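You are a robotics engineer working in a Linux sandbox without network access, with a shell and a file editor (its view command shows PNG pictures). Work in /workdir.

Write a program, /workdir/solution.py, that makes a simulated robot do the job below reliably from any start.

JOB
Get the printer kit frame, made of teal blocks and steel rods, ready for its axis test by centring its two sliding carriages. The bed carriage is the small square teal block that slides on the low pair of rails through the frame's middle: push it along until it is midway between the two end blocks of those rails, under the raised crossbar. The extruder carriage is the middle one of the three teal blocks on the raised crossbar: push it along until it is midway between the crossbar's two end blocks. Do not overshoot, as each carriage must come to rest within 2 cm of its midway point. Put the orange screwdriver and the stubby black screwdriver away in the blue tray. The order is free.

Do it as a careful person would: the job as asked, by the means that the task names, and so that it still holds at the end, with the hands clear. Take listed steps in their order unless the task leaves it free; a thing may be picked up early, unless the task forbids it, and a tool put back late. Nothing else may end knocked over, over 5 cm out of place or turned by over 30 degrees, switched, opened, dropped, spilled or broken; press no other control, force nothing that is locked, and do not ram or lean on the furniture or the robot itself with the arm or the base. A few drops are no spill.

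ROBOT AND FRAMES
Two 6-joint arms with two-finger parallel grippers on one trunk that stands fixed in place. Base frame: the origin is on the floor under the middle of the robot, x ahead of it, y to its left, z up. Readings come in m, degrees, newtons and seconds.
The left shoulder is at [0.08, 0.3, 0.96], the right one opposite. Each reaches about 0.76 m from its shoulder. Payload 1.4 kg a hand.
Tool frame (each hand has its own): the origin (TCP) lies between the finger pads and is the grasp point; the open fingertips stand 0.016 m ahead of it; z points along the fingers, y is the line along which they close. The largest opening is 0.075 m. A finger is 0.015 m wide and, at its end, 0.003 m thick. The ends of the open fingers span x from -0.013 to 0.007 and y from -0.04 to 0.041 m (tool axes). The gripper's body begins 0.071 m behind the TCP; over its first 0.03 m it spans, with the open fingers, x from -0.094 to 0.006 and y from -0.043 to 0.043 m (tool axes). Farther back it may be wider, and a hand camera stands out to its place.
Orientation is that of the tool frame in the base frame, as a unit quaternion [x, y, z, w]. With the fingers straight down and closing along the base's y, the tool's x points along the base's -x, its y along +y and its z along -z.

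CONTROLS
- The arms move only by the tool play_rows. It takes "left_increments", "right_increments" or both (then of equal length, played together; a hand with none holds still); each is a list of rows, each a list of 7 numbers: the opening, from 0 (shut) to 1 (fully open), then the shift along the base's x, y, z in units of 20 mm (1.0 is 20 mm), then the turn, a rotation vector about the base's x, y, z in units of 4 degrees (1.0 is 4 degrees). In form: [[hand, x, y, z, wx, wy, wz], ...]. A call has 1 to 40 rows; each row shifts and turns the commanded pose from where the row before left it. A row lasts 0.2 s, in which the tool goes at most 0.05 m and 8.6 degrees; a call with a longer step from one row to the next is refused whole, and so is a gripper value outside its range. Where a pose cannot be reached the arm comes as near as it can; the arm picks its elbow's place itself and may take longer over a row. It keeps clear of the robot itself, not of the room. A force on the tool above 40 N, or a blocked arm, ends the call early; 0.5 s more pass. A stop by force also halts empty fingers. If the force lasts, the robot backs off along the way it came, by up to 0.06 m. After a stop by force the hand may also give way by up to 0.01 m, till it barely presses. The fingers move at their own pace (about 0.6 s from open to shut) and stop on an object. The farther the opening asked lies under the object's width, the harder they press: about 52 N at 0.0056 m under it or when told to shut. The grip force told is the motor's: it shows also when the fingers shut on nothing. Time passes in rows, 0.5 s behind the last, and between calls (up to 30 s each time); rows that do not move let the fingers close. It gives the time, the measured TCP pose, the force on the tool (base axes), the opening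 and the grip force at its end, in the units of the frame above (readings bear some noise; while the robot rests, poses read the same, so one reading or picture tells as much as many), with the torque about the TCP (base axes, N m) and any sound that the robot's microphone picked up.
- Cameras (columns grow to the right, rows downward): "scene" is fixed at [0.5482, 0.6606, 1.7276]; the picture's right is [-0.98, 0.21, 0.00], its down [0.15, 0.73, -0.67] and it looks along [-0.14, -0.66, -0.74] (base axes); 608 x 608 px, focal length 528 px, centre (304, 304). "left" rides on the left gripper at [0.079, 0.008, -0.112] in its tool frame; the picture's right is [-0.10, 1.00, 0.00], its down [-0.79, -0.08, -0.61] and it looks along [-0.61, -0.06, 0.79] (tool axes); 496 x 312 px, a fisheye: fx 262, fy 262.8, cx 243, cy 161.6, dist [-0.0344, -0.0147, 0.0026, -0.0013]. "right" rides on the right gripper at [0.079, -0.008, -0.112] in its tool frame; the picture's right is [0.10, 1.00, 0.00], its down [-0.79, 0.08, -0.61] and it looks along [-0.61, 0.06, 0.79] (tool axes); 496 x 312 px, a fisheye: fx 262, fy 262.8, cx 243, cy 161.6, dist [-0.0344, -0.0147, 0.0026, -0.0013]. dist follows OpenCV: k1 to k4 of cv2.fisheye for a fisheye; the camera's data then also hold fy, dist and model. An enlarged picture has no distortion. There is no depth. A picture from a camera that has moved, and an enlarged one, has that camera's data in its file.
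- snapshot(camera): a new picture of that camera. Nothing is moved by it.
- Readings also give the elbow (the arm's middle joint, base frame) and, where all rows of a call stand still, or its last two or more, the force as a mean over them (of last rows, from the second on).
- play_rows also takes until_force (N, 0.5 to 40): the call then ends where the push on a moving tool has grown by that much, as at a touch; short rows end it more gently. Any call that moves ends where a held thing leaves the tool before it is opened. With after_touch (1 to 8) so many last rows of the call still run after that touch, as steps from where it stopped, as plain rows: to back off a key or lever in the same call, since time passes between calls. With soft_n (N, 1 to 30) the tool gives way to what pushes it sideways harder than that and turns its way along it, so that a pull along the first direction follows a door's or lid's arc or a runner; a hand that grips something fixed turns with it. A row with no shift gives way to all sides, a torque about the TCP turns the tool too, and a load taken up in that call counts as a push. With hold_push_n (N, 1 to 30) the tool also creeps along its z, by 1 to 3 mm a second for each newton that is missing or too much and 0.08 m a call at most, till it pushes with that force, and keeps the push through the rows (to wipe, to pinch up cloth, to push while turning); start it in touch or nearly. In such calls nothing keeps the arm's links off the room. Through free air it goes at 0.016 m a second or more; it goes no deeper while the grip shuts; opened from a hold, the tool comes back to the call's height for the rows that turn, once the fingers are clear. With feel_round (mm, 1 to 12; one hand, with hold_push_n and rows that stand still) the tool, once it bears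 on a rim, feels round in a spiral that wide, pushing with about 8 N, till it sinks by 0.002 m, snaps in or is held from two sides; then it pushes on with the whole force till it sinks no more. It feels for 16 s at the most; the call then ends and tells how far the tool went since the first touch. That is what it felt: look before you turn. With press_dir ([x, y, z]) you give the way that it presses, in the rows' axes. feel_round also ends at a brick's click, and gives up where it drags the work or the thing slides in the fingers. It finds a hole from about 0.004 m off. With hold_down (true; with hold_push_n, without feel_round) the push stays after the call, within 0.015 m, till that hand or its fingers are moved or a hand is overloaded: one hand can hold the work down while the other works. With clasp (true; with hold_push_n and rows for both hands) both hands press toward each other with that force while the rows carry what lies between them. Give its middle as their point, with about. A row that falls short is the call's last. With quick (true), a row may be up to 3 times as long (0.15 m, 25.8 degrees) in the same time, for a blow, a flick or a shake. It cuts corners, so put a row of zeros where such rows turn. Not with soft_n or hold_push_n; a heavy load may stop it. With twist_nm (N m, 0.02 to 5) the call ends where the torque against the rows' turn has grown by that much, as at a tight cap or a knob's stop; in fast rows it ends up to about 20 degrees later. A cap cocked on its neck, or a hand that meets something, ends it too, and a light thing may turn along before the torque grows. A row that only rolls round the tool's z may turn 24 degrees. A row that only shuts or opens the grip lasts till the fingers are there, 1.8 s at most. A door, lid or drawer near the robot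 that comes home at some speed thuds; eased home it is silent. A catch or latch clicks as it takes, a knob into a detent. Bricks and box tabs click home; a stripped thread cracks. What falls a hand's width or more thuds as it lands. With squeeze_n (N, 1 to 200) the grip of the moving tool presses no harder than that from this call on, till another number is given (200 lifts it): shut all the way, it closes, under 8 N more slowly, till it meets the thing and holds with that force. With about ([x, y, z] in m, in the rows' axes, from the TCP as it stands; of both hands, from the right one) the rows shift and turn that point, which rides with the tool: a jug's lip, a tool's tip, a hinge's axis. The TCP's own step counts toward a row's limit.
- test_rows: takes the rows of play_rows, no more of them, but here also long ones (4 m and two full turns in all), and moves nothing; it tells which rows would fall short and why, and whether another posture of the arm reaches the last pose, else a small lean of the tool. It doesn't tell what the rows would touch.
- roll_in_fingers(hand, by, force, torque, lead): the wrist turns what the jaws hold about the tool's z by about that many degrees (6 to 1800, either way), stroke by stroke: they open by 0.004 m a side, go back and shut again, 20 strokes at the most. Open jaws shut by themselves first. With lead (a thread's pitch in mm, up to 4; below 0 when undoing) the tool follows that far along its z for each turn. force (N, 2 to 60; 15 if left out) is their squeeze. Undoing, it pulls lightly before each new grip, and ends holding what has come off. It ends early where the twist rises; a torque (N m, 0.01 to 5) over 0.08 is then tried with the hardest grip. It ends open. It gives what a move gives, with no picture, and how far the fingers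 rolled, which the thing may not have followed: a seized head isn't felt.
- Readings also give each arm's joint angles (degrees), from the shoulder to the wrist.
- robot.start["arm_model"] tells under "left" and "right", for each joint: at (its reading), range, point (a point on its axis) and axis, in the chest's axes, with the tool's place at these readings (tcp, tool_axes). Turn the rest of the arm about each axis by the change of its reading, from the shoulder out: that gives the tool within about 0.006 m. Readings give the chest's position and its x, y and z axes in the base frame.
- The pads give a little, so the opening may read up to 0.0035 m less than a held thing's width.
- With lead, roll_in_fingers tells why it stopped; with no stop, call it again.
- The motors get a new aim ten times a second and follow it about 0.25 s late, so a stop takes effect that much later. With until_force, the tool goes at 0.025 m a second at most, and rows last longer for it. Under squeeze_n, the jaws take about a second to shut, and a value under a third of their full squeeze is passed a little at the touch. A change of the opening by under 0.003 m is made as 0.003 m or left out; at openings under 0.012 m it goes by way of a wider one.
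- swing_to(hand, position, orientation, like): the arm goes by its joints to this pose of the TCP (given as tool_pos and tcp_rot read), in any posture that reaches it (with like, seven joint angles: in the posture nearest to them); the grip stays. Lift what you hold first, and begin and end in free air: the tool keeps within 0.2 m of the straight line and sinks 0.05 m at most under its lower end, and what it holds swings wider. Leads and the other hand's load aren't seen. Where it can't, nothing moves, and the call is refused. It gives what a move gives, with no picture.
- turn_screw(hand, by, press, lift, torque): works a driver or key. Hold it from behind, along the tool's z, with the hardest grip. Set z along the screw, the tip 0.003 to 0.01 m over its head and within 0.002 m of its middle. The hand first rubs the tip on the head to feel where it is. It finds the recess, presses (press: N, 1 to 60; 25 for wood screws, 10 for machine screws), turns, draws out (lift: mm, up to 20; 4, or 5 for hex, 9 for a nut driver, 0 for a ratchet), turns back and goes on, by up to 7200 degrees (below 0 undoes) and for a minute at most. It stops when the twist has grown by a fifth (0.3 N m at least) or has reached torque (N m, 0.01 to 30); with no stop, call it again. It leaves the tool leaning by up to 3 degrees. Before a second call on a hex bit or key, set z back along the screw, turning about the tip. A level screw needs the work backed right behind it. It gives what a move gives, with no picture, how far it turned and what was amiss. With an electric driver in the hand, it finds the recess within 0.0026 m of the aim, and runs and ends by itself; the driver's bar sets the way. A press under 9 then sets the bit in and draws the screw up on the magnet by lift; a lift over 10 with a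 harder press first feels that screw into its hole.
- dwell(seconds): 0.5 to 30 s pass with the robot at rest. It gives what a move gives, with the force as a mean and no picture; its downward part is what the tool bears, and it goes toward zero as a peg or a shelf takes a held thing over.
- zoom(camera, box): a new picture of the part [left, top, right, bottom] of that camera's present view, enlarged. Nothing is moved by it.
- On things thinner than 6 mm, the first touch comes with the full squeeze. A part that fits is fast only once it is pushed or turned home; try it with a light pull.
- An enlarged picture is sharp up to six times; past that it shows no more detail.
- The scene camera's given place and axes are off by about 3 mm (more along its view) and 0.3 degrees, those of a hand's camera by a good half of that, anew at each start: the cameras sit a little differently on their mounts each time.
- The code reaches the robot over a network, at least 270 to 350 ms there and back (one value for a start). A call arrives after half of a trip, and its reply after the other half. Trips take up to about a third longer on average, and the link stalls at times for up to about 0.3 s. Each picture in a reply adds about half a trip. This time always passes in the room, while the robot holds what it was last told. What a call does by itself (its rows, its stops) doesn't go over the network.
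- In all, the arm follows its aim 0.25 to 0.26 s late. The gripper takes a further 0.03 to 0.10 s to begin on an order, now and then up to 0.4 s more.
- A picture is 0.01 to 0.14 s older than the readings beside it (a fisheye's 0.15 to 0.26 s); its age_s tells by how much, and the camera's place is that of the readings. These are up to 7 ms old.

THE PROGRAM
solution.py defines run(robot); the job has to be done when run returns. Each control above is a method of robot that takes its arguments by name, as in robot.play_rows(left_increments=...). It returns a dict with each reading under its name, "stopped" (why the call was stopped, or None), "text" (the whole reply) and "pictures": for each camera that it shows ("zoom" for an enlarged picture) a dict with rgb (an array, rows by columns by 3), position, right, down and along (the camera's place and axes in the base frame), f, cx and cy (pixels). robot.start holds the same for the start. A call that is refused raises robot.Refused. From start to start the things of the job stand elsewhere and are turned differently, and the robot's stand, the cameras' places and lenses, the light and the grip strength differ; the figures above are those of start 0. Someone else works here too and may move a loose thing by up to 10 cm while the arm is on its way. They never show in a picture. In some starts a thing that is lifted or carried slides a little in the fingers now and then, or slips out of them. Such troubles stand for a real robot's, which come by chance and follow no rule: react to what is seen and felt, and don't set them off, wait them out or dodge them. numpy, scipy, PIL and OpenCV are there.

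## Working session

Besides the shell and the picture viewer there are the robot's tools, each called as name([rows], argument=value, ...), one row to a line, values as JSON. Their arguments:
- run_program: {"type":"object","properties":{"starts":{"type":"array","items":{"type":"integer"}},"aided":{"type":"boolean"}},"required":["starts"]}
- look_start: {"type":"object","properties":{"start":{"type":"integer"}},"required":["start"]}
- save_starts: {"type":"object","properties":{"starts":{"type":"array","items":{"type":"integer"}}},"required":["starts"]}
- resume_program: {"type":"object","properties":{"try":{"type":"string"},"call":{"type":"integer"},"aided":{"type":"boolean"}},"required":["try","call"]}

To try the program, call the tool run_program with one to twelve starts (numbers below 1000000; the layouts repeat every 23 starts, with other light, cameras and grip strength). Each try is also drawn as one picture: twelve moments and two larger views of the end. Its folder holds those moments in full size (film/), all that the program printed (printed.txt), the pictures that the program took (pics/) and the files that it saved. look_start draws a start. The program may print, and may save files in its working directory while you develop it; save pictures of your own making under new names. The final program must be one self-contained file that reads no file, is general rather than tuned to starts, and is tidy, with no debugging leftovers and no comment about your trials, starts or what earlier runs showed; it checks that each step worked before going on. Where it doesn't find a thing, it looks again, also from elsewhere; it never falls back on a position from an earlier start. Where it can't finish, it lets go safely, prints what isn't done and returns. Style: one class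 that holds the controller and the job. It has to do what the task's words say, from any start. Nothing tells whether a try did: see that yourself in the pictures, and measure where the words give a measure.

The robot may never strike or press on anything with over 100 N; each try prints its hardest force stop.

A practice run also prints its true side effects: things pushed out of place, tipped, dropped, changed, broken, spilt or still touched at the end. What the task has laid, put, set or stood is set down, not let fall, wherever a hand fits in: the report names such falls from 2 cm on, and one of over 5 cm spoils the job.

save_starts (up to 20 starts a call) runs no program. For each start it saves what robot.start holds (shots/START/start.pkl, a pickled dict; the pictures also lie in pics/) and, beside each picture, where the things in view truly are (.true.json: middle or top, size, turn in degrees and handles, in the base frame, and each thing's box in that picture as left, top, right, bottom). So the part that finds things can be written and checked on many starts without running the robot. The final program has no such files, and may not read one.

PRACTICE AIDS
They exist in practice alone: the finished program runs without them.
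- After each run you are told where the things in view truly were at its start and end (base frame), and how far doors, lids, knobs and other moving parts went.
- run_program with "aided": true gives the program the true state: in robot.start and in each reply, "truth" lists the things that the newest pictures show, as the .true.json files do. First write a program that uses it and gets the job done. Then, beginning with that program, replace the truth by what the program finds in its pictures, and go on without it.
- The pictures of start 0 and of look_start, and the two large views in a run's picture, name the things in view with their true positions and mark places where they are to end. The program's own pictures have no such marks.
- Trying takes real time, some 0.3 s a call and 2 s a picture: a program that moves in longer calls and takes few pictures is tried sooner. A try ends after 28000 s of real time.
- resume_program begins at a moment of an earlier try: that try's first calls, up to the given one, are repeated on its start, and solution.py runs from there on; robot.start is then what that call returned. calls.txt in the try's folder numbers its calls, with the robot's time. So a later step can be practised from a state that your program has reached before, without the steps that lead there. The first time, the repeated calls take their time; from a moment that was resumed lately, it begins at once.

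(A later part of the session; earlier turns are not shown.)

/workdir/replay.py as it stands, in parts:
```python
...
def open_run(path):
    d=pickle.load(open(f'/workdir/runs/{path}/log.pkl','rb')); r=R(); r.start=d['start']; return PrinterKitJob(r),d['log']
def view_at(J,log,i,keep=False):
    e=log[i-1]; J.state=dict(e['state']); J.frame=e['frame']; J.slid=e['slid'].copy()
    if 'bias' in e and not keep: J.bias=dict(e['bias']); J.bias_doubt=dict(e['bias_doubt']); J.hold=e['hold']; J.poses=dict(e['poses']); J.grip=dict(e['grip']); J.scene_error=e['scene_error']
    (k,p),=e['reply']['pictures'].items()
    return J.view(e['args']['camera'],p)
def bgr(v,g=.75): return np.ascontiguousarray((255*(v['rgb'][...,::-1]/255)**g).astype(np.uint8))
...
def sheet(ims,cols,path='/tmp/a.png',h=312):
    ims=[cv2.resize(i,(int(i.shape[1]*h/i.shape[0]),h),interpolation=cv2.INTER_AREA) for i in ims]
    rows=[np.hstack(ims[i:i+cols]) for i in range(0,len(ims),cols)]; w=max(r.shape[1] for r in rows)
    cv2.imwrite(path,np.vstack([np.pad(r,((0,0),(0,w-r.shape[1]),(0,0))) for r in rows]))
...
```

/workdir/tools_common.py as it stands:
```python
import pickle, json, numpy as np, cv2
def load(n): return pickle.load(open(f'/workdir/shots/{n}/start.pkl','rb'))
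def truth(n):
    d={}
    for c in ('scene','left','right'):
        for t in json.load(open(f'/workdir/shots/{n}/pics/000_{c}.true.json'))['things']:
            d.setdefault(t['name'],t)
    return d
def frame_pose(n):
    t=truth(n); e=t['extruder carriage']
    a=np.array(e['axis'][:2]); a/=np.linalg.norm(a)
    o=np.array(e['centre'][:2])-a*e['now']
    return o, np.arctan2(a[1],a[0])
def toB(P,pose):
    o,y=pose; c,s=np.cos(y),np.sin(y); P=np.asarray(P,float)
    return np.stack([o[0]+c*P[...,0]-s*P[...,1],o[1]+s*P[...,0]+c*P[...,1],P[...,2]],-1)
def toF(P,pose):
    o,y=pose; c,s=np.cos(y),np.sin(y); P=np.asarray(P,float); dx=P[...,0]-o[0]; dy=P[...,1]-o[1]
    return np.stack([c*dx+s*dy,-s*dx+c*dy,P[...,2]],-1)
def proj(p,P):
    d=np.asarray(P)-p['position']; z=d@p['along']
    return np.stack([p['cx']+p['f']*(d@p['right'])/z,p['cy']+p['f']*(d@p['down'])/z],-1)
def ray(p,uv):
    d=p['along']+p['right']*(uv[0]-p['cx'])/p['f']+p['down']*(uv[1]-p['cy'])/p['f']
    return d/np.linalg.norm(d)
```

```bash
cd /workdir && cut -c1-200 runs/030_start317/trace.txt | sed -n 1,200p | grep -n -E "^ ?(6[5-9]|7[0-9]|8[0-9]|9[0-5]) " | head -70
```

```text
66: 65 tool s orange [170, 140] 0.14 [202, 223, 67] -0.04
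67: 66 travel r [369, -96, 882] t 142
68: 67 sight r 90/130 d2.9[0, -9, -4] sd[1, 1, 2] slid[1, -2]+-[4.0, 4.0] sh[0, -9, -3] tw[0.0, 2.2, -1.9]
69: 67 tool r orange [410, -80] 0.14 [416, -93, 315] 0.8
70: 67 GRASP orange screwdriver right [-0.16  0.31 -0.94] -1.0 [-1, -4, 13] 8 0.48 [ 0.16 -0.31  0.94] stopover None cpu 1.9
71: 68 grip r 0.48 36 0.0
72: 69 travel r [404, -113, 818] t 152
73: 70 sight r 113/150 d0.4[-1, 4, -1] sd[1, 1, 1] slid[0, -2]+-[1.7, 4.0] sh[-4, -3, -8] tw[2.3, 0.7, -1.3]
74: 70 tool r orange [416, -93] 0.02 [439, -111, 70] -0.15
75: 70 tool r orange [416, -93] 0.14 [362, -35, 314] 0.43
76: 70 SEARCH orange screwdriver t 152
77: 71 travel r [69, -549, 944] t 162
78: 73 tool s orange [416, -93] 0.02 [438, -69, 273] -0.24
79: 73 tool s orange [410, -100] 0.14 [364, -31, 316] 0.83
80: 73 UNFINISHED it kept being found elsewhere
81: 73 GRASP orange screwdriver left [ 0.31  0.1  -0.95] -1.0 [-6, -1, 10] 8 0.48 [-0.31 -0.1   0.95] stopover None cpu 2.9
82: 74 grip l 0.48 36 0.0
83: 75 travel l [341, -19, 819] t 176
84: 76 sight l 92/146 d1.5[0, -2, 1] sd[3, 1, 2] slid[2, -2]+-[2.9, 4.0] sh[-1, 20, -9] tw[1.5, 3.9, -1.8]
85: 76 tool l orange [364, -31] 0.02 [362, -31, 314] 0.92
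86: 77   glide l [-2, 2, -5] off [1, 1, 1] z 816 F [-1, 2, 2] 
87: 78 sight l 91/145 d0.1[0, 2, 0] sd[2, 1, 2] slid[1, -2]+-[2.8, 4.0] sh[-1, 22, -8] tw[1.5, 4.0, -1.7]
88: 78 tool l orange [362, -31] 0.02 [360, -30, 315] 0.93
89: 79   glide l [6, -7, -32] off [-2, 2, -2] z 783 F [-3, 3, 2] 
90: 80   glide l [2, -2, 2] off [1, -1, -1] z 783 F [-1, 1, 1] 
91: 81 sight l 96/133 d0.3[-1, 0, 0] sd[2, 1, 1] slid[0, -2]+-[2.6, 4.0] sh[-2, 22, -8] tw[1.8, 3.9, -1.7]
92: 81 tool l orange [360, -30] 0.02 [360, -31, 314] 0.89
93: 82   glide l [8, -3, -20] off [-2, 0, 2] z 765 F [-3, 3, 1] 
94: 83   glide l [2, 0, -2] off [-1, 1, 1] z 764 F [-7, 6, 3] 
95: 84   touch l [0, 0, 0] z 764 F [-6, 4, 6] 2.9 
96: 85 grip l 0.27 20 0.6
97: 86   touch l [0, 0, 0] z 764 F [-3, 2, 6] 1.8 
98: 87 grip l 0.0 14 56.9
99: 88   glide l [-14, 2, 33] off [14, -7, -23] z 775 F [-1, 0, 0] stopped in row 1 (left hand): the force on the tool passed its limit at 40 N (the readings are from after the stop); the commanded pose 
100: 89 UNFINISHED the left arm was stopped (stopped in row 1 (left hand): the force on the tool passed its limit at 40 N (the readings are from after the stop); the commanded pose is now the measured one
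101: 89 UNFINISHED it would not stay in the fingers
102: 90 grip l 0.32 24 0.1
103: 91   glide l [-16, 7, 48] off [0, 3, -13] z 809 F [4, -3, -1] 
104: 92   glide l [0, -3, 13] off [-1, 3, -2] z 820 F [1, 0, -2] 
105: 92 SEARCH orange screwdriver t 199
106: 93 travel l [77, 551, 956] t 207
107: 95 tool s orange [350, -20] 0.14 [372, -26, 312] 0.81
108: 95 GRASP orange screwdriver right [ 0.31  0.   -0.95] 1.0 [0, 0, 10] 8 0.48 [-0.31 -0.    0.95] stopover None cpu 1.5
```

```bash
cd /workdir && sed -n 84,90p runs/030_start317/calls.txt | cut -c1-400; ls runs/030_start317/pics | tr '\n' ' ' | cut -c1-900; cat replay.py | head -60
```

```text
84 188.2 s play_rows
85 189.6 s play_rows
86 191.4 s play_rows
87 192.8 s play_rows
88 193.8 s play_rows
89 194.1 s snapshot
90 195.8 s play_rows
000_left.json 000_left.png 000_right.json 000_right.png 000_scene.json 000_scene.png 001_scene.json 001_scene.png 006_zoom.json 006_zoom.png 010_left.json 010_left.png 013_left.json 013_left.png 017_zoom.json 017_zoom.png 018_left.json 018_left.png 021_zoom.json 021_zoom.png 022_left.json 022_left.png 024_zoom.json 024_zoom.png 025_left.json 025_left.png 028_zoom.json 028_zoom.png 029_left.json 029_left.png 036_zoom.json 036_zoom.png 037_zoom.json 037_zoom.png 041_left.json 041_left.png 044_left.json 044_left.png 048_zoom.json 048_zoom.png 051_zoom.json 051_zoom.png 053_zoom.json 053_zoom.png 056_zoom.json 056_zoom.png 058_zoom.json 058_zoom.png 066_zoom.json 066_zoom.png 067_scene.json 067_scene.png 068_zoom.json 068_zoom.png 069_scene.json 069_scene.png 070_zoom.json 070_zoom.png 071_zoom.json 071_zoom.png 072_zoom.json 072_zoom.png 073_zoom.json 073_zoom.png 074_zoom.json 074_zoom.png
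import sys,time
from tools_common import *
from core import *
np.set_printoptions(suppress=True,precision=3,linewidth=170)
class R: pass
def open_run(path):
    d=pickle.load(open(f'/workdir/runs/{path}/log.pkl','rb')); r=R(); r.start=d['start']; return PrinterKitJob(r),d['log']
def view_at(J,log,i,keep=False):
    e=log[i-1]; J.state=dict(e['state']); J.frame=e['frame']; J.slid=e['slid'].copy()
    if 'bias' in e and not keep: J.bias=dict(e['bias']); J.bias_doubt=dict(e['bias_doubt']); J.hold=e['hold']; J.poses=dict(e['poses']); J.grip=dict(e['grip']); J.scene_error=e['scene_error']
    (k,p),=e['reply']['pictures'].items()
    return J.view(e['args']['camera'],p)
def bgr(v,g=.75): return np.ascontiguousarray((255*(v['rgb'][...,::-1]/255)**g).astype(np.uint8))
def dots(im,q,c=(0,0,255),r=1):
    for u in q:
        if np.abs(u).max()<5000: cv2.circle(im,(int(u[0]),int(u[1])),r,c,-1)
def overlay(J,v,slid=None):
    im=bgr(v); b=J.frame_boxes(slid=slid); o,p,n=J.box_outline(b[:14],v['eye']); P=J.on_boxes(b,o,p); k=J.in_sight(v,J.on_boxes(b,o,p+.003*n),b)
    dots(im,J.project(v,P[k])); return im
def sheet(ims,cols,path='/tmp/a.png',h=312):
    ims=[cv2.resize(i,(int(i.shape[1]*h/i.shape[0]),h),interpolation=cv2.INTER_AREA) for i in ims]
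    rows=[np.hstack(ims[i:i+cols]) for i in range(0,len(ims),cols)]; w=max(r.shape[1] for r in rows)
    cv2.imwrite(path,np.vstack([np.pad(r,((0,0),(0,w-r.shape[1]),(0,0))) for r in rows]))
def restore(J,log,i):
    e=log[i-1]; J.state=dict(e['state']); J.state.update({k:v for k,v in e['reply'].items() if k!='pictures'}); J.frame=e['frame']; J.slid=e['slid'].copy()
    J.bias=dict(e['bias']); J.bias_doubt=dict(e['bias_doubt']); J.hold=e['hold']; J.poses=dict(e['poses']); J.grip=dict(e['grip']); J.scene_error=e['scene_error']; J.hints=dict(e['hints']); J.certain=set(e['certain']); J.decoys=list(e['decoys'])
def played(J,log,i):
    """joints of the rows of call i"""
    restore(J,log,i-1); e=log[i-1]; s='left' if 'left_increments' in e['args'] else 'right'; rows=np.array(e['args'][s+'_increments']); p,A=J.read_pose(s); P=[];AA=[]
    for r in rows: p=p+r[1:4]*.02; A=Rotation.from_rotvec(r[4:]*4,degrees=True).as_matrix()@A; P.append(p); AA.append(A)
    b=J.bias[s]; J.bias[s]=np.zeros(9); q=J.reach(s,np.array(P),np.array(AA))[0]; J.bias[s]=b; return s,q
```

View /workdir/runs/030_start317/film.png

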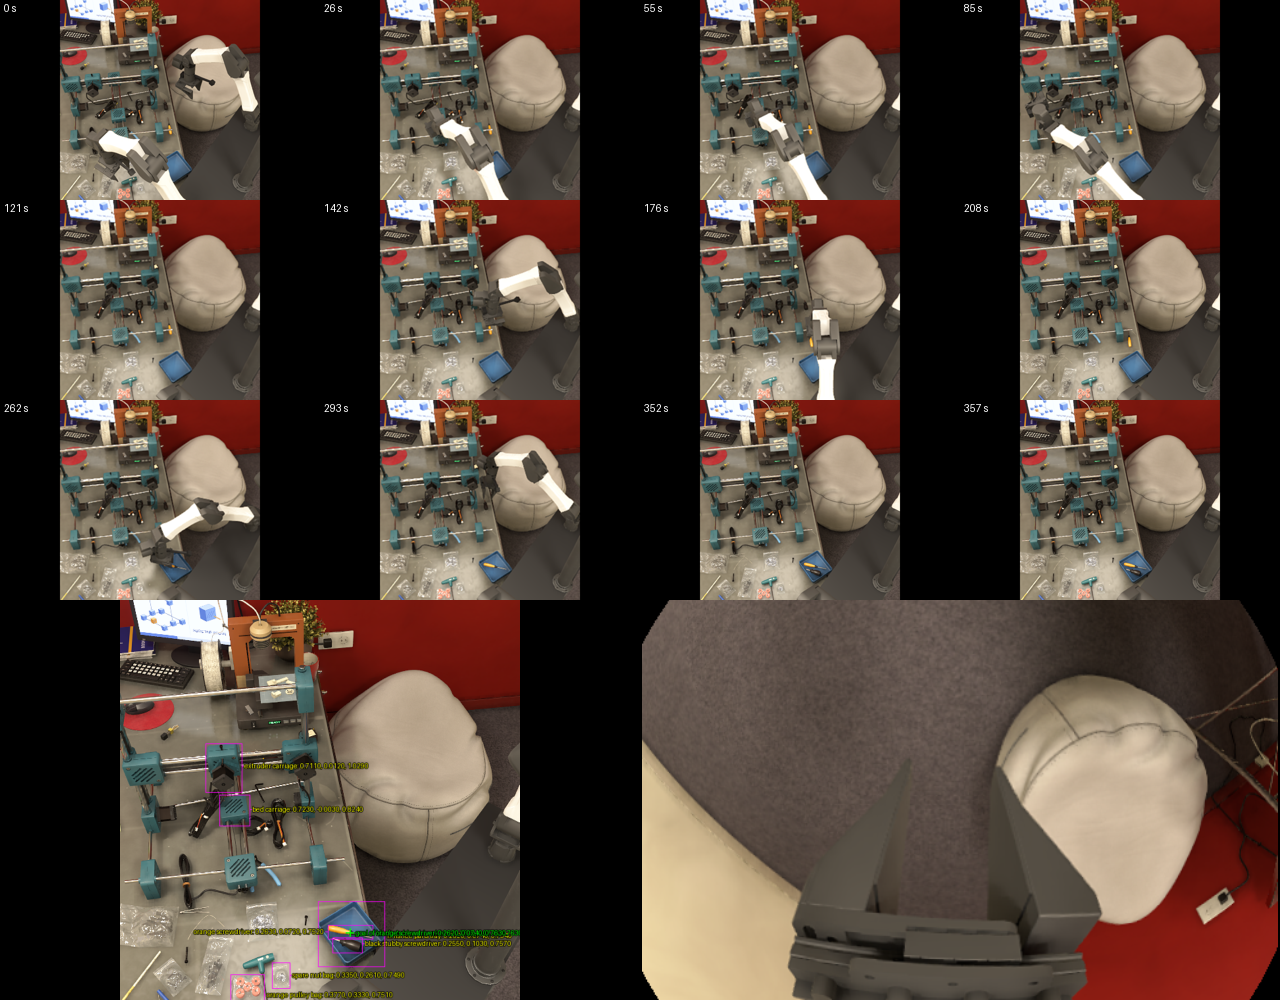

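```bash
cd /workdir && export OMP_NUM_THREADS=1 && cat > /tmp/t317.py <<'E'
from replay import *
J,log=open_run('030_start317')
for i in range(82,92):
    e=log[i-1]; r=e['reply']
    a={k:(v if not k.endswith('increments') else len(v)) for k,v in e['args'].items()}
    print(i,a,np.round(r['left_tool_pos'],4),r['left_ft_force'],r['left_opening'],r['left_grip_force'],r.get('sound'))
print(log[87]['reply']['text'][:900])
v=view_at(J,log,81); v2=view_at(J,log,78)
sheet([bgr(v2),bgr(v)],2,h=480)
E
python3 /tmp/t317.py 2>&1 | cut -c1-400 || PYTHONPATH=. python3 /tmp/t317.py
```

```text
82 {'left_increments': 3} [ 0.355 -0.05   0.773] [-2.7, 2.9, 1.2] 0.036 0.0 None
83 {'left_increments': 2} [ 0.355 -0.049  0.772] [-6.8, 5.9, 3.0] 0.036 0.1 None
84 {'left_increments': 10, 'hold_push_n': 3, 'press_dir': [0, 0, -1]} [ 0.355 -0.049  0.772] [-5.5, 4.3, 5.9] 0.036 0.1 None
85 {'left_increments': 2} [ 0.358 -0.046  0.772] [-3.9, 2.8, 6.5] 0.02 0.6 None
86 {'left_increments': 5, 'hold_push_n': 3, 'press_dir': [0, 0, -1]} [ 0.358 -0.046  0.772] [-3.3, 2.5, 6.2] 0.02 0.2 None
87 {'left_increments': 2} [ 0.359 -0.045  0.772] [-5.6, 7.3, 7.8] 0.0139 56.9 None
88 {'left_increments': 4} [ 0.359 -0.049  0.783] [-1.1, 0.0, 0.2] 0.0 43.0 None
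Traceback (most recent call last):
  File "/tmp/t317.py", line 6, in <module>
    print(i,a,np.round(r['left_tool_pos'],4),r['left_ft_force'],r['left_opening'],r['left_grip_force'],r.get('sound'))
                       ~^^^^^^^^^^^^^^^^^
KeyError: 'left_tool_pos'
```

```bash
cd /workdir && export OMP_NUM_THREADS=1 && cat > /tmp/t317.py <<'E'
from replay import *
J,log=open_run('030_start317')
v=view_at(J,log,81); v2=view_at(J,log,78); v3=view_at(J,log,95);v4=view_at(J,log,73)
sheet([bgr(v2),bgr(v),bgr(v4),bgr(v3)],2,h=400)
E
python3 /tmp/t317.py 2>&1 | cut -c1-400; cut -c1-190 runs/030_start301/trace.txt | grep -E "GRASP|UNFIN|SEARCH|stopped" | cut -c1-150
```

```text
 51 SEARCH blue tray t 153
 53 SEARCH orange screwdriver t 153
 68 GRASP orange screwdriver right [ 0.16 -0.1  -0.98] -1.0 [-5, 1, 10] 8 0.37 [0. 0. 1.] stopover None cpu 0.9
 78 SEARCH orange screwdriver t 210
 90 UNFINISHED it kept being found elsewhere
 90 GRASP orange screwdriver right [-0.16 -0.21 -0.97] 1.0 [5, 2, 11] 8 0.48 [0. 0. 1.] stopover None cpu 1.8
 93 UNFINISHED it lies too near other things
 93 GRASP orange screwdriver right [ 0.16 -0.21 -0.97] -1.0 [-5, 2, 11] 8 0.48 [0. 0. 1.] stopover None cpu 1.4
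 96 UNFINISHED it lies too near other things
 96 GRASP orange screwdriver right [ 0.16 -0.21 -0.97] 1.0 [1, 2, 12] 8 0.48 [-0.16  0.21  0.97] stopover None cpu 1.2
105 UNFINISHED it lies too near other things
105 GRASP orange screwdriver right [ 0.16 -0.4  -0.9 ] 1.0 [1, 6, 13] 8 0.48 [-0.16  0.4   0.9 ] stopover None cpu 1.1
108 UNFINISHED it kept being found elsewhere
108 GRASP orange screwdriver right [ 0.    0.31 -0.95] -1.0 [-3, -4, 11] 8 0.48 [-0.   -0.31  0.95] stopover None cpu 1.5
111 UNFINISHED it kept being found elsewhere
111 GRASP orange screwdriver right [-0.16 -0.31 -0.94] 1.0 [5, 4, 12] 8 0.48 [0.16 0.31 0.94] stopover None cpu 1.2
149 SEARCH blue tray t 365
153 SEARCH stubby black screwdriver t 387
170 GRASP stubby black screwdriver right [ 0.16  0.21 -0.97] -1.0 [-4, -2, 7] 13 0.6 [0. 0. 1.] stopover None cpu 1.9
204 SEARCH blue tray t 542
206 SEARCH orange screwdriver t 542
208 SEARCH blue tray t 542
210 SEARCH stubby black screwdriver t 542
```

View /tmp/a.png

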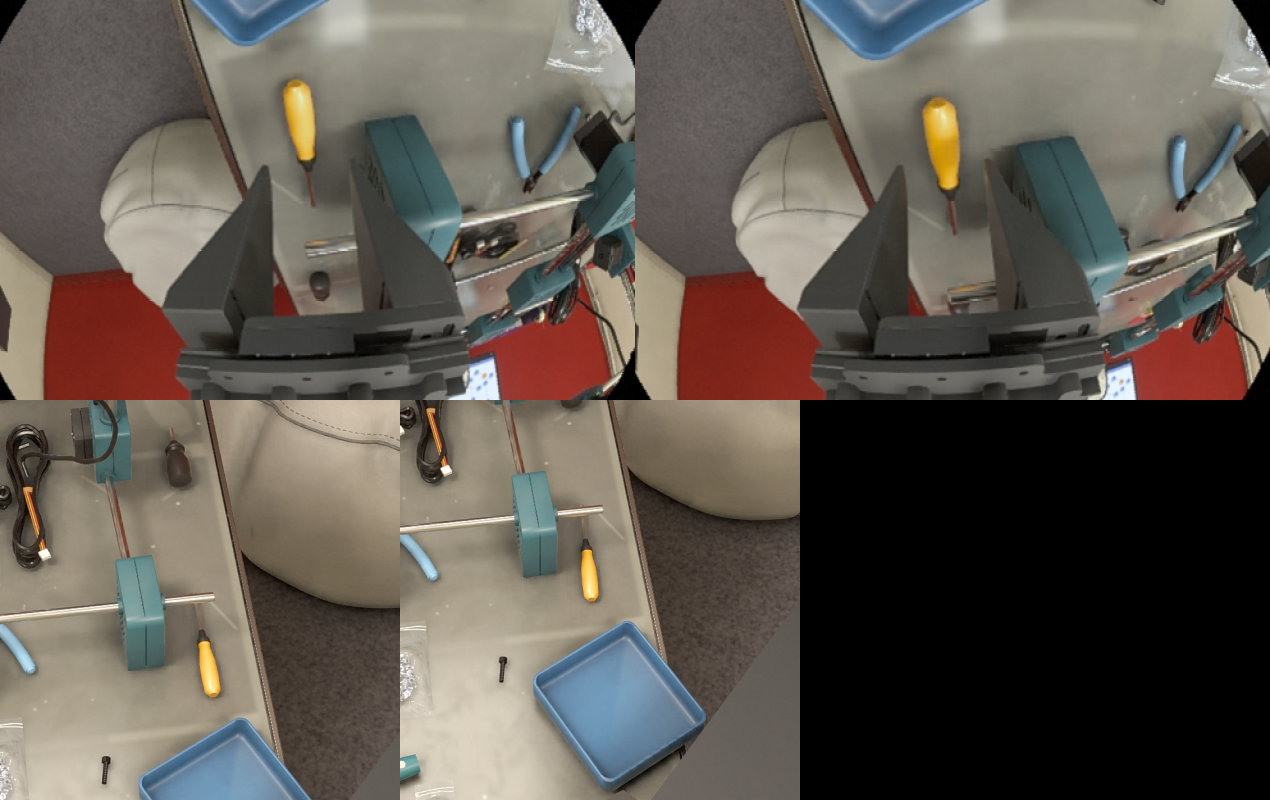

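```bash
cd /workdir && export OMP_NUM_THREADS=1 && awk '$1+0>=68 && $1+0<=122' runs/030_start301/trace.txt | cut -c1-135 | head -90
```

```text
 68 sight r 61/106 d0.5[2, 0, 2] sd[1, 1, 2] slid[1, -1]+-[1.5, 4.0] sh[3, -2, 0] tw[0.3, -1.1, -4.3]
 68 tool r orange [270, -360] 0.14 [231, -361, 270] 0.9
 68 GRASP orange screwdriver right [ 0.16 -0.1  -0.98] -1.0 [-5, 1, 10] 8 0.37 [0. 0. 1.] stopover None cpu 0.9
 69 grip r 0.37 28 0.1
 77 travel r [231, -357, 817] t 210
 78 sight r 65/107 d0.4[1, 3, 0] sd[1, 1, 2] slid[2, -1]+-[2.1, 4.0] sh[-1, 2, 1] tw[-1.3, 0.5, -4.2]
 78 tool r orange [231, -361] 0.02 [238, -386, 227] -0.17
 78 tool r orange [231, -361] 0.14 [224, -283, 263] 0.22
 78 SEARCH orange screwdriver t 210
 88 travel r [57, -563, 950] t 244
 90 tool s orange [231, -361] 0.02 None 0.0
 90 tool s orange [270, -360] 0.14 [225, -266, 269] 0.79
 90 UNFINISHED it kept being found elsewhere
 90 GRASP orange screwdriver right [-0.16 -0.21 -0.97] 1.0 [5, 2, 11] 8 0.48 [0. 0. 1.] stopover None cpu 1.8
 91 grip r 0.48 36 0.0
 92 travel r [227, -271, 818] t 267
 93 sight r 15/23 d0.3[3, 0, 1] sd[2, 3, 3] slid[2, -1]+-[4.0, 4.0] sh[3, 4, -1] tw[0.7, -1.0, -4.6]
 93 tool r orange [225, -266] 0.02 [220, -260, 270] 0.75
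 93 UNFINISHED it lies too near other things
 93 GRASP orange screwdriver right [ 0.16 -0.21 -0.97] -1.0 [-5, 2, 11] 8 0.48 [0. 0. 1.] stopover None cpu 1.4
 94 grip r 0.48 36 0.0
 95 travel r [225, -252, 822] t 278
 96 sight r 56/77 d0.6[4, 0, 0] sd[1, 2, 2] slid[2, -1]+-[2.7, 4.0] sh[1, 4, 1] tw[-1.5, 1.0, -4.1]
 96 tool r orange [220, -260] 0.02 [223, -266, 269] 0.95
 96 UNFINISHED it lies too near other things
 96 GRASP orange screwdriver right [ 0.16 -0.21 -0.97] 1.0 [1, 2, 12] 8 0.48 [-0.16  0.21  0.97] stopover None cpu 1.2
 97 grip r 0.48 36 0.0
 98 travel r [237, -259, 818] t 289
 99 sight r 11/22 d0.1[1, 0, 0] sd[2, 2, 3] slid[2, -1]+-[4.0, 4.0] sh[5, 5, -2] tw[1.0, -1.5, -4.2]
 99 tool r orange [223, -266] 0.02 [223, -260, 271] 0.79
100   glide r [0, 7, 0] off [-2, -2, -2] z 816 F [-4, -3, 0] 
101   glide r [2, 2, 2] off [0, -1, 0] z 817 F [-2, -2, 0] 
102 sight r 20/21 d1.2[-1, -4, 3] sd[2, 3, 6] slid[2, -1]+-[4.0, 4.0] sh[4, 2, 0] tw[0.1, -0.8, -4.5]
102 tool r orange [223, -260] 0.02 [220, -264, 268] 0.76
103   glide r [-9, -5, -33] off [1, 3, 3] z 790 F [-2, 0, 3] 
104   glide r [-1, -3, -3] off [-1, 0, -1] z 786 F [-2, 0, 1] 
105 sight r 12/24 d0.3[0, 1, 2] sd[2, 3, 4] slid[2, -1]+-[4.0, 4.0] sh[4, 1, 1] tw[0.1, -0.8, -4.5]
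105 tool r orange [220, -264] 0.02 [220, -266, 271] 0.78
105 UNFINISHED it lies too near other things
105 GRASP orange screwdriver right [ 0.16 -0.4  -0.9 ] 1.0 [1, 6, 13] 8 0.48 [-0.16  0.4   0.9 ] stopover None cpu 1.1
106 grip r 0.48 36 0.1
107 travel r [249, -258, 814] t 301
108 sight r 8/12 d0.1[1, 1, -1] sd[2, 2, 5] slid[2, -1]+-[4.0, 4.0] sh[4, 1, 0] tw[0.2, -0.8, -4.5]
108 tool r orange [220, -266] 0.02 [219, -262, 91] 0.76
108 UNFINISHED it kept being found elsewhere
108 GRASP orange screwdriver right [ 0.    0.31 -0.95] -1.0 [-3, -4, 11] 8 0.48 [-0.   -0.31  0.95] stopover None cpu 1.5
109 grip r 0.48 36 0.1
110 travel r [241, -266, 814] t 306
111 sight r 13/15 d0.1[1, 0, 1] sd[2, 3, 4] slid[2, -1]+-[4.0, 4.0] sh[4, 1, 0] tw[0.2, -0.8, -4.5]
111 tool r orange [219, -262] 0.02 [219, -263, 271] 0.85
111 UNFINISHED it kept being found elsewhere
111 GRASP orange screwdriver right [-0.16 -0.31 -0.94] 1.0 [5, 4, 12] 8 0.48 [0.16 0.31 0.94] stopover None cpu 1.2
112 grip r 0.48 36 0.0
117 travel r [242, -277, 816] t 316
118 sight r 22/23 d0.6[1, 0, 0] sd[1, 3, 3] slid[2, -1]+-[4.0, 4.0] sh[7, 1, 1] tw[0.8, -0.9, -4.9]
118 tool r orange [219, -263] 0.02 [222, -263, 271] 0.72
119   glide r [1, 0, 0] off [-1, -1, 0] z 816 F [-2, 0, 0] 
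120 sight r 22/23 d0.2[0, 0, 0] sd[1, 3, 3] slid[2, -1]+-[4.0, 4.0] sh[6, 1, 1] tw[0.8, -0.8, -5.1]
120 tool r orange [222, -263] 0.02 [221, -264, 271] 0.72
121   glide r [-9, 5, -31] off [4, 1, 2] z 788 F [0, -2, 2] 
122   glide r [-4, -1, -2] off [-1, 0, 0] z 786 F [0, 1, 2] 
```

```bash
cd /workdir && cat src/55_search.py
```

```text
    # ---------------------------------------------------------------- searching the table

    def find(self, view, name, spot, reach):
        """The pose at which the named thing best fits a view near spot, how well, and the tray's fit."""
        if name == TRAY_NAME:
            return self.find_tray(view, spot, reach)
        return *self.find_tool(view, SCREWDRIVERS[name], spot, reach), None

    def credit(self, name, pose):
        """How much more, or less, a find at pose deserves to be believed for what is known already."""
        if pose is None:
            return 0.0
        if name != TRAY_NAME and self.box_distance(np.r_[pose[:2], TABLE + 0.008], self.other_tools(name)) < 0.004:
            return -0.03
        if name in self.poses and np.hypot(*(pose - self.poses[name])[:2]) < 0.03:
            turned = name != TRAY_NAME and abs(np.cos(pose[2] - self.poses[name][2])) < 0.8
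            return SURE - LIKELY + (-0.08 if turned else 0.07 * self.in_tray(name))
        if name in self.certain:
            return 0.08 * self.bump(pose, self.hints[name], 0.12)
        return -0.15 * sum(self.bump(pose, decoy, 0.04) for decoy in self.decoys)

    def spot(self, view, name, spot):
        """Seek a thing in a view, where it is expected and then round spot; its best pose and that pose's merit.

        A pose that is sure enough is noted; what lies in the tray goes along with the tray.
        """
        expected = self.poses.get(name)
        finds = [] if expected is None else [self.find(view, name, expected, 0.02)]
        if not finds or finds[0][1] < SURE:
            finds.append(self.find(view, name, spot, 0.14))
        pose, fitness, fit = max(finds, key=lambda found: found[1] + self.credit(name, found[0]))
        merit = fitness + self.credit(name, pose)
        if merit > SURE:
            if name == TRAY_NAME:
                self.take_over(view, fit)
                for inside in filter(self.in_tray, SCREWDRIVERS):
                    self.poses[inside] = self.poses[inside] + (pose - expected) * [1, 1, 0]
            elif fitness > SCREWDRIVERS[name]["certain"]:
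                self.certain.add(name)
            self.poses[name] = self.hints[name] = pose
        return pose, merit

    def in_tray(self, name):
        """Whether both ends of a screwdriver are known to lie within the tray."""
        if name == TRAY_NAME or name not in self.poses or TRAY_NAME not in self.poses:
            return False
        ends = self.placed(self.tool_balls(SCREWDRIVERS[name])[[0, -1], :3], self.poses[name]) + (TABLE + 0.01) * UP
        return bool((self.box_distance(ends, self.tray_box(self.poses[TRAY_NAME])) < 0).all())

    def table_cells(self, name):
        """Points of the table within reach, and how likely the named thing is to lie at each."""
        ahead, aside = np.arange(0.17, 0.75, 0.02), np.arange(-0.7, 0.71, 0.02)
        cells = np.array(list(itertools.product(ahead, aside, [TABLE + 0.01])))
        near = np.min([np.hypot(*(cells - arm["base"]).T[:2]) for arm in self.arms.values()], axis=0) < 0.66
        cells = cells[near & (self.beyond_work(cells) < 0)]
        gap = self.box_distance(cells, self.frame_boxes()[2:len(BLOCKS)])
        inside = (np.abs(self.spin(cells - np.r_[self.frame[:2], 0], -self.frame[2])[:, :2]) < 0.2).all(1)
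        chance = np.exp(-gap / 0.12) * (gap > 0.01) * np.where(inside, 0.2, 1.0)
        if name in self.hints:
            chance = 0.02 * chance + self.bump(cells, self.hints[name], 0.07)
        for decoy in self.decoys:
            chance *= 1 - 0.9 * self.bump(cells, decoy, 0.05)
        return cells, chance

    @staticmethod
    def bump(cells, spot, width):
        return np.exp(-((cells[..., :2] - spot[:2]) ** 2).sum(-1) / (2 * width ** 2))

    @staticmethod
    def likeliest_square(cells, chance, reach):
        """The middle of the square of cells with the greatest chance, and which cells lie in it."""
        within = (np.abs(cells[:, None, :2] - cells[:, :2]) < reach).all(2)
        best = (within @ chance).argmax()
        return cells[best], within[best]

    def vantage(self, cells, chance, sides, least_dip):
        """The arm and joints from which a hand camera sees the likeliest cells, and those cells.

        Only lines of sight that dip by least_dip degrees count.
        """
        boxes, options, count = np.vstack([self.frame_boxes(), STAND]), [], 3000
        for side in sides:
            turns = self.random.uniform((0, 100 + least_dip, 0), (360, 180, 360), (count, 3))
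            axes = Rotation.from_euler("ZYZ", turns, degrees=True).as_matrix()
            eyes = cells[self.random.choice(len(cells), count, p=chance / chance.sum())]
            eyes = eyes - self.random.uniform(0.21, 0.3, (count, 1)) * (axes @ HAND_GAZE)
            joints, slack = self.reach(side, eyes - axes @ HAND_EYE, axes)
            able = np.flatnonzero(slack > 0.2)
            for pick in able[self.clearance(side, joints[able]) > 0.04][:150]:
                rays = cells - eyes[pick]
                seen = self.unit(rays @ axes[pick] * [1, 0.45, 1]) @ HAND_GAZE > 0.965
                seen &= (np.linalg.norm(rays, axis=1) < 0.33) & (self.unit(rays)[:, 2] < -np.sin(np.radians(least_dip)))
                seen[seen] = self.ray_entry(eyes[pick], cells[seen], boxes).min(1) > 1
                options.append((chance[seen].sum(), side, joints[pick], seen))
        if not options:
            raise Unfinished("no place to look from")
        return max(options, key=lambda option: option[0])[1:]

    def search(self, name):
        """Find a thing on the table: in enlarged scene pictures while they promise enough, then through the hands."""
        if not self.hold:
            self.park(*SIDES)
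        cells, chance = self.table_cells(name)
        whole = self.snapshot("scene")
        in_scene = self.in_sight(whole, cells, self.frame_boxes())
        if name == TRAY_NAME:
            chance *= 0.02 + self.sample(whole["blue"], self.project(whole, cells), 0)
        lure = np.ones(len(cells))
        for _ in range(LOOKS):
            spot, square = self.likeliest_square(cells, chance * in_scene, 0.12)
            if (chance * in_scene)[square].sum() > 0.07 * chance.sum():
                view, seen = self.zoom(cells[square], 0.05), square & in_scene
                in_scene &= ~square
            else:
                sides = [self.hold["side"]] if self.hold else SIDES
                side, joints, seen = self.vantage(cells, chance * lure, sides, 45)
                self.park(self.other(side))
                self.travel(side, joints)
                view = self.sight_frame(side)
                spot, square = self.likeliest_square(cells, chance * lure * seen, 0.12)
                in_scene[:] = False
                lure[seen & square] = 1
            pose, merit = self.spot(view, name, spot)
            if merit > SURE:
                return
            chance[seen & square] *= 0.1
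            if merit > LIKELY:
                weight = (15 if view["name"] == "scene" else 5) * np.exp((merit - LIKELY) / 0.08)
                lure = np.maximum(lure, weight * self.bump(cells, pose, 0.025))
        self.poses.pop(name, None)
        raise Unfinished(f"the {name} was not found")

    def sight(self, side, *names):
        """Look for things below a hand, and search for those it does not see.

        Returns whether all lie where they were expected, with the hand still over them.
        """
        view, expected, joints = self.sight_frame(side), dict(self.poses), self.joints(side)
        for name in [name for name in names if self.spot(view, name, self.hints[name])[1] <= SURE]:
            self.search(name)
        strayed = [name not in expected or np.hypot(*(self.poses[name] - expected[name])[:2]) > 0.025 for name in names]
        return not any(strayed) and np.abs(self.joints(side) - joints).max() < 0.05
```

```bash
cd /workdir && cat src/40_vision.py
```

```text
    # ---------------------------------------------------------------- cameras

    def camera(self, picture):
        """A picture's colours with its camera's place and lens."""
        return dict(self.colours(picture["rgb"]), rgb=picture["rgb"], eye=np.array(picture["position"], float),
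                    axes=np.array([picture[name] for name in ("right", "down", "along")], float).T,
                    focal=np.array([picture["f"], picture.get("fy", picture["f"])]),
                    middle=np.array([picture["cx"], picture["cy"]]),
                    dist=picture["dist"] if picture.get("model") == "fisheye" else None)

    def view(self, name, picture):
        """A picture of the named camera, taken from where that truly is, and where the arms were.

        effect gives the camera's turn and shift for each error that it may still have; doubt is their covariance.
        """
        view = dict(self.camera(picture), name=name, effect=np.eye(6), arms=(np.zeros((0, 3)), []))
        if name == "scene":
            view = self.nudged(dict(view, pivot=view["eye"], doubt=SCENE_DOUBT), self.scene_error)
        else:
            (tcp, axes), (true_tcp, true_axes) = self.read_pose(name), self.pose(name)
            error = np.r_[Rotation.from_matrix(true_axes @ axes.T).as_rotvec(), true_tcp - tcp]
            view = self.nudged(dict(view, pivot=tcp), error)
            view.update(effect=self.bias_effect(name), doubt=self.bias_doubt[name])
        middles, radii = [], []
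        for side in SIDES:
            balls, sizes, _ = self.arm_balls(side, self.joints(side)[None], self.state[side + "_opening"] / 2 / STROKE)
            keep = np.linalg.norm(balls[0] - view["eye"], axis=1) > 0.05
            middles.append(balls[0, keep])
            radii.append(sizes[keep] + (0.002 if side == name else 0.008))
        return dict(view, arms=(np.vstack(middles), np.concatenate(radii)))

    def snapshot(self, name):
        return self.view(name, self.robot.snapshot(camera=name)["pictures"][name])

    @staticmethod
    def project(view, points):
        """Pixel positions of points; those behind the camera land far outside the picture."""
        local = (points - view["eye"]) @ view["axes"]
        flat = local[..., :2] / np.maximum(local[..., 2:], 1e-4)
        if view["dist"] is not None:
            radius = np.maximum(np.linalg.norm(flat, axis=-1, keepdims=True), 1e-9)
            angle = np.arctan(radius)
            bent = angle * np.polyval(np.r_[view["dist"][::-1], 1.0], angle ** 2)
            flat = flat * np.where(angle < 1.25, bent / radius, 1e3)
        return view["middle"] + view["focal"] * flat

    @staticmethod
    def sample(image, pixels, outside=np.nan):
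        """A one-channel image's values at pixel positions."""
        return ndimage.map_coordinates(image, [pixels[..., 1] - 0.5, pixels[..., 0] - 0.5], order=1, cval=outside)

    def top_view(self, view, image, height, corner, shape, cell):
        """The image as it falls on a level plane: a grid from corner on, rows along x (nan where unseen)."""
        x, y = np.meshgrid(*[corner[i] + cell * np.arange(shape[i]) for i in (0, 1)], indexing="ij")
        return self.sample(image, self.project(view, np.stack([x, y, np.full(x.shape, height)], -1)))

    @staticmethod
    def nudged(view, error):
        """The view with its camera turned about its pivot and shifted as an error would have it."""
        change = view["effect"] @ error
        rotation = Rotation.from_rotvec(change[:3]).as_matrix()

        def moved(points):
            return view["pivot"] + (points - view["pivot"]) @ rotation.T + change[3:]

        arms = view["arms"] if view["name"] == "scene" else (moved(view["arms"][0]), view["arms"][1])
        return dict(view, axes=rotation @ view["axes"], eye=moved(view["eye"]), pivot=moved(view["pivot"]), arms=arms)

    @staticmethod
    def colours(rgb):
        """How surely each pixel is teal, blue or orange (0 to 1) against the picture's own greys, and how black."""
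        level = np.log(cv2.GaussianBlur(rgb.astype(np.float32), (0, 0), 0.7) + 12)
        cool, deep = level[..., 1] - level[..., 0], level[..., 2] - level[..., 1]
        grey = (np.abs(cool + 0.02) < 0.12) & (np.abs(deep + 0.08) < 0.2) & (np.abs(level[..., 1] - 4.75) < 0.55)
        if grey.any():
            cool, deep = cool - np.median(cool[grey]), deep - np.median(deep[grey])

        def ramp(values, low, high):
            return np.clip((values - low) / (high - low), 0, 1)

        teal = ramp(cool, 0.06, 0.22) * ramp(deep - 0.4 * cool, 0.2, 0.12) * ramp(deep, -0.15, -0.05)
        blue = ramp(cool, 0.08, 0.22) * ramp(deep - 0.3 * cool, 0.1, 0.2)
        orange = ramp(deep, -0.2, -0.45) * ramp(cool, -0.02, -0.1) * ramp(deep - 0.9 * cool, 0.0, -0.15)
        glowing = ramp(deep, -0.25, -0.5) * ramp(level[..., 0], 4.6, 5.1)
        return dict(teal=teal, blue=blue, orange=orange, dark=-level.max(-1) - 0.7 * (teal + blue) - 1.2 * glowing)

    # ---------------------------------------------------------------- fitting outlines

    def box_outline(self, boxes, eye):
        """Points on the outlines of rounded boxes: each one's box, its place in that box and the outward normal."""
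        owners, places, normals = [], [], []
        for index, box in enumerate(boxes):
            seen_from, core = self.spin(eye - box[:3], -box[6]), box[3:6] - ROUNDING
            for along, first, second in itertools.product(range(3), (-1, 1), (-1, 1)):
                across = [(along + 1) % 3, (along + 2) % 3]
                corner = core[across] * (first, second)
                sight = seen_from[across] - corner
                outward = self.unit(np.array([-sight[1], sight[0]]))
                outward *= 1 if outward[0] * first > 0 else -1
                if outward[1] * second < 0:
                    continue
                for step in np.linspace(-1, 1, int(core[along] / 0.004) + 1):
                    place, normal = np.zeros(3), np.zeros(3)
                    place[along] = step * (core[along] - 0.004)
                    place[across], normal[across] = corner + ROUNDING * outward, outward
                    owners.append(index)
                    places.append(place)
                    normals.append(normal)
        return np.array(owners), np.array(places), np.array(normals)

    def on_boxes(self, boxes, owners, places):
        return boxes[owners, :3] + self.spin(places, boxes[owners, 6])

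    def find_edges(self, image, pixels, outward, reach):
        """Where the image falls from 1 to 0 along each outward line (pixels per metre), and whether it does."""
        blur = max(0.002, 1.5 / np.median(np.linalg.norm(outward, axis=1)))
        steps = np.arange(-int(4 * reach / blur) - 4, int(4 * reach / blur) + 5) * blur / 4
        profile = self.sample(image, pixels[:, None] + outward[:, None] * steps[:, None])
        fall = np.nan_to_num(ndimage.correlate1d(profile, np.r_[np.ones(4), 0, -np.ones(4)] / 4, axis=1))[:, 4:-4]
        steps = steps[4:-4]
        best = (np.minimum(fall, 0.6) + 0.5 * fall - 0.5 * (steps / reach) ** 2).argmax(1)
        found = (fall[np.arange(len(best)), best] > 0.45) & (best > 0) & (best < len(steps) - 1)
        return pixels + outward * steps[best, None], found

    def fit_outline(self, image, outline, doubt, reaches, unknowns):
        """Fit unknowns, which are 0 but for the given covariance, so that an outline meets the edges of the image.

        outline(unknowns) picks the points in sight and returns a function that gives their pixels
        for any unknowns, pushed outward by a given length.  The result holds the unknowns, their
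        remaining covariance, the number of points that met an edge and the number that should have.
        """
        normal = prior = np.linalg.inv(doubt)
        for reach in reaches:
            draw = outline(unknowns)
            pixels = draw(unknowns, 0.0)
            if len(pixels) < 8:
                return unknowns, doubt, 0, len(pixels)
            outward = (draw(unknowns, 0.001) - pixels) * 1000
            edges, found = self.find_edges(image, pixels, outward, reach)
            across = outward / (outward ** 2).sum(1, keepdims=True)
            slopes = np.stack([((draw(unknowns + step, 0.0) - pixels) * across).sum(1) / 1e-4
                               for step in np.eye(len(doubt)) * 1e-4], 1)
            gaps, change = ((edges - pixels) * across).sum(1), np.zeros(len(doubt))
            noise = max(0.0015, reach / 4)
            for _ in range(6):
                weights = found / (1 + ((gaps - slopes @ change) / noise) ** 2) ** 2 / (2 * noise) ** 2
                normal = slopes.T @ (slopes * weights[:, None]) + prior
                change = np.linalg.solve(normal, slopes.T @ (weights * gaps) - prior @ unknowns)
            unknowns = unknowns + change
        return unknowns, np.linalg.inv(normal), (found & (np.abs(gaps - slopes @ change) < 0.002)).sum(), len(pixels)

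    def in_sight(self, view, points, boxes):
        """Which points lie in the picture with neither one of the boxes nor the robot in front of them."""
        pixels = self.project(view, points)
        seen = ((pixels > 4) & (pixels < np.array(view["rgb"].shape[1::-1]) - 4)).all(1)
        seen &= self.ray_entry(view["eye"], points, np.vstack([boxes, STAND])).min(1) > 0.98
        sight = points - view["eye"]
        for middle, radius in zip(*view["arms"]):
            part = np.clip(sight @ (middle - view["eye"]) / (sight ** 2).sum(1), 0, 1)
            seen &= np.linalg.norm(view["eye"] + part[:, None] * sight - middle, axis=1) > radius
        return seen

    def fit_boxes(self, view, colour, arrange, drawn, spread, reaches, error=0.0):
        """Fit a change, with the given spreads, of boxes of one colour to a view, along with the camera's error.

        arrange(change) gives all boxes: the first drawn ones have the colour, the others only hide things.
        """
        count = len(spread)

        def outline(unknowns):
            moved, boxes = self.nudged(view, unknowns[count:]), arrange(unknowns[:count])
            owners, places, normals = self.box_outline(boxes[:drawn], moved["eye"])
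            points = self.on_boxes(boxes, owners, places + 0.003 * normals)
            keep = self.in_sight(moved, points, boxes)
            keep &= np.isinf(self.ray_entry(moved["eye"], points, boxes[:drawn])).all(1)

            def draw(trial, push):
                on_edges = self.on_boxes(arrange(trial[:count]), owners[keep], (places + push * normals)[keep])
                return self.project(self.nudged(view, trial[count:]), on_edges)
            return draw

        doubt = linalg.block_diag(np.diag(spread) ** 2, view["doubt"])
        start = np.r_[np.zeros(count), error + np.zeros(len(view["doubt"]))]
        unknowns, doubt, met, due = self.fit_outline(view[colour], outline, doubt, reaches, start)
        return dict(change=unknowns[:count], spread=np.sqrt(np.diag(doubt))[:count], error=unknowns[count:],
                    doubt=doubt[count:, count:], met=met, due=due, score=met - 0.3 * due,
                    good=met >= max(20, 0.5 * due))

    def fit_frame(self, view, frame, slid, spread, reaches, error=0.0):
        """Fit the teal blocks to a view.  The spreads are those of the frame's pose (3) and of the carriages (2)."""
        fit = self.fit_boxes(view, "teal", lambda change: self.frame_boxes(frame + change[:3], slid + change[3:]),
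                             len(BLOCKS), spread, reaches, error)
        return dict(fit, frame=frame + fit["change"][:3], slid=slid + fit["change"][3:])

    # ---------------------------------------------------------------- finding the frame

    def frame_guesses(self, view):
        """Frame poses at which the fixed blocks fall on teal pixels, best first."""
        cell, corner, size, pad = 0.01, np.array([-0.2, -1.0]), (140, 200), 40
        teal = cv2.GaussianBlur(view["teal"], (0, 0), view["focal"][0] / 200)
        layers = [np.nan_to_num(self.top_view(view, teal - 0.25, block[2], corner - pad * cell,
                                              np.add(size, 2 * pad), cell)) for block in BLOCKS[2:]]
        angles = np.radians(np.arange(0, 360, 3))
        scores = np.zeros((len(angles),) + size)
        for score, angle in zip(scores, angles):
            for layer, (i, j, _) in zip(layers, np.round(self.spin(BLOCKS[2:, :3], angle) / cell).astype(int) + pad):
                score += layer[i:i + size[0], j:j + size[1]]
        peaks = np.argwhere((scores == ndimage.maximum_filter(scores, 7, mode="wrap")) & (scores > 0.6 * scores.max()))
        peaks = sorted(peaks, key=lambda peak: -scores[tuple(peak)])[:5]
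        return [np.r_[corner + cell * peak[1:], angles[peak[0]]] for peak in peaks]

    def carriage_guesses(self, view, frame):
        """For each carriage, the place on its rails where its outline best parts teal from other colours."""
        teal, guesses = view["teal"], np.zeros(2)
        for carriage in CARRIAGES.values():
            ways, scores = np.arange(-carriage["travel"], carriage["travel"], 0.004), []
            for way in ways:
                boxes = self.frame_boxes(frame, np.full(2, way))
                own = boxes[[carriage["index"]]]
                owners, places, normals = self.box_outline(own, view["eye"])
                inside, outside = (self.on_boxes(own, owners, places + push * normals) for push in (-0.005, 0.005))
                free = np.isinf(self.ray_entry(view["eye"], inside, boxes[2:len(BLOCKS)])).all(1)
                inside, outside = (self.sample(teal, self.project(view, points), 0) for points in (inside, outside))
                scores.append(((inside - outside) * free).mean())
            guesses[carriage["index"]] = ways[np.argmax(scores)]
        return guesses

    def locate_frame(self, view):
        """Search a view for the frame: fit it from each guess, then from round the best; the best fit, or None."""
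        def fit_from(guess):
            return self.fit_frame(view, guess, self.carriage_guesses(view, guess), [0.03, 0.03, 0.1, 0.02, 0.02],
                                  (0.045, 0.035, 0.025, 0.018, 0.012, 0.008, 0.005, 0.004))

        fits = [fit_from(guess) for guess in self.frame_guesses(view)]
        if not fits:
            return None
        best = max(fits, key=lambda fit: fit["score"])["frame"]
        fits += [fit_from(best + [x, y, 0]) for x, y in itertools.product((-0.02, 0, 0.02), repeat=2)]
        return max(fits, key=lambda fit: fit["score"])

    def rough_errors(self, view):
        """The two errors of a hand camera, bred from random ones, that best lay the blocks on the teal pixels."""
        boxes = self.frame_boxes()
        owners, places, normals = self.box_outline(boxes[:len(BLOCKS)], view["eye"])
        inside, outside = (self.on_boxes(boxes, owners, places + push * normals) for push in (-0.008, 0.008))
        seen = np.flatnonzero(self.in_sight(view, outside, boxes))[::2]
        root = np.linalg.cholesky(view["doubt"])
        best = np.zeros((1, len(root)))
        for brood, size in ((2500, 1.2), (25, 0.5), (25, 0.3), (25, 0.2)):
            parents = best.repeat(brood, 0)
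            draws = np.vstack([best, parents + size * self.random.normal(size=parents.shape)])
            changes = draws @ (view["effect"] @ root).T
            rotations = Rotation.from_rotvec(changes[:, :3]).as_matrix()
            within, beyond = (self.sample(view["teal"], self.project(
                view, view["pivot"] + (points[seen] - view["pivot"] - changes[:, None, 3:]) @ rotations), 0)
                for points in (inside, outside))
            best = draws[np.argsort((beyond - within).sum(1) + 0.003 * len(seen) * (draws ** 2).sum(1))[:30]]
        return best[:2] @ root.T

    def register(self, view, slid, play):
        """Fit a view's camera and the carriages to the frame, with a wide search where a near one is not enough."""
        spread, reaches = [1e-5, 1e-5, 1e-5, play, play], (0.02, 0.014, 0.01, 0.006, 0.004, 0.003)
        fit = self.fit_frame(view, self.frame, slid, spread, reaches)
        if view["name"] != "scene" and fit["met"] < 0.75 * fit["due"]:
            wide = dict(view, doubt=view["doubt"] + BIAS_DOUBT + 4 * BIAS_DRIFT)
            for error in self.rough_errors(wide):
                rival = self.fit_frame(wide, self.frame, slid, spread, reaches[1:], error)
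                fit = rival if rival["score"] > fit["score"] + 4 else fit
        return fit

    def take_over(self, view, fit):
        """Learn an arm's bias from a good fit to the view of its camera, and correct that view."""
        if fit["good"] and view["name"] != "scene":
            self.bias[view["name"]] = self.bias[view["name"]] + fit["error"]
            self.bias_doubt[view["name"]] = fit["doubt"] + BIAS_DRIFT
            view.update(self.nudged(view, fit["error"]), doubt=fit["doubt"])

    def check_frame(self, view):
        """Find the frame anew if a scene view does not show it where it stood; returns whether that was needed."""
        lost = not self.register(view, self.slid, 0.012)["good"]
        if lost:
            self.find_frame()
        return lost

    def sight_frame(self, side):
        """Look through a hand's camera and learn from the frame where that hand truly is."""
        view = self.snapshot(side)
        fit = self.register(view, self.slid, 0.004)
        if fit["met"] < 0.35 * fit["due"] - 5 and self.check_frame(self.snapshot("scene")):
            fit = self.register(view, self.slid, 0.004)
        self.take_over(view, fit)
        return view

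    def gauge(self, view, carriage):
        """Measure a carriage's way from its midway point; returns whether the view shows it well enough."""
        index = carriage["index"]
        fit = self.register(view, self.slid, 0.012)
        guess = self.carriage_guesses(self.nudged(view, fit["error"] * fit["good"]), self.frame)[index]
        if abs(guess - fit["slid"][index]) > 0.006:
            rival = self.register(view, np.where(np.arange(2) == index, guess, self.slid), 0.012)
            fit = rival if rival["score"] > fit["score"] + 2 else fit
        if not fit["good"] or fit["spread"][3 + index] > 0.004:
            return False
        self.take_over(view, fit)
        self.slid[index] = fit["slid"][index]
        return True

    def zoom(self, points, margin=0.03):
        """An enlarged scene picture of the place where the points are."""
        whole = self.camera(self.robot.start["pictures"]["scene"])
        size = min(whole["rgb"].shape[:2])
        pixels = self.project(whole, np.reshape(points, (-1, 3))).clip(0, size)
        low, high = pixels.min(0), pixels.max(0)
        border = margin * whole["focal"][0] / np.linalg.norm(np.reshape(points, (-1, 3)).mean(0) - whole["eye"])
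        width = int(np.clip((high - low).max() + 2 * border, size / 5, size))
        left, top = np.clip((low + high - width) / 2, 0, size - width).astype(int).tolist()
        reply = self.robot.zoom(camera="scene", box=[left, top, left + width, top + width])
        return self.view("scene", reply["pictures"]["zoom"])
```

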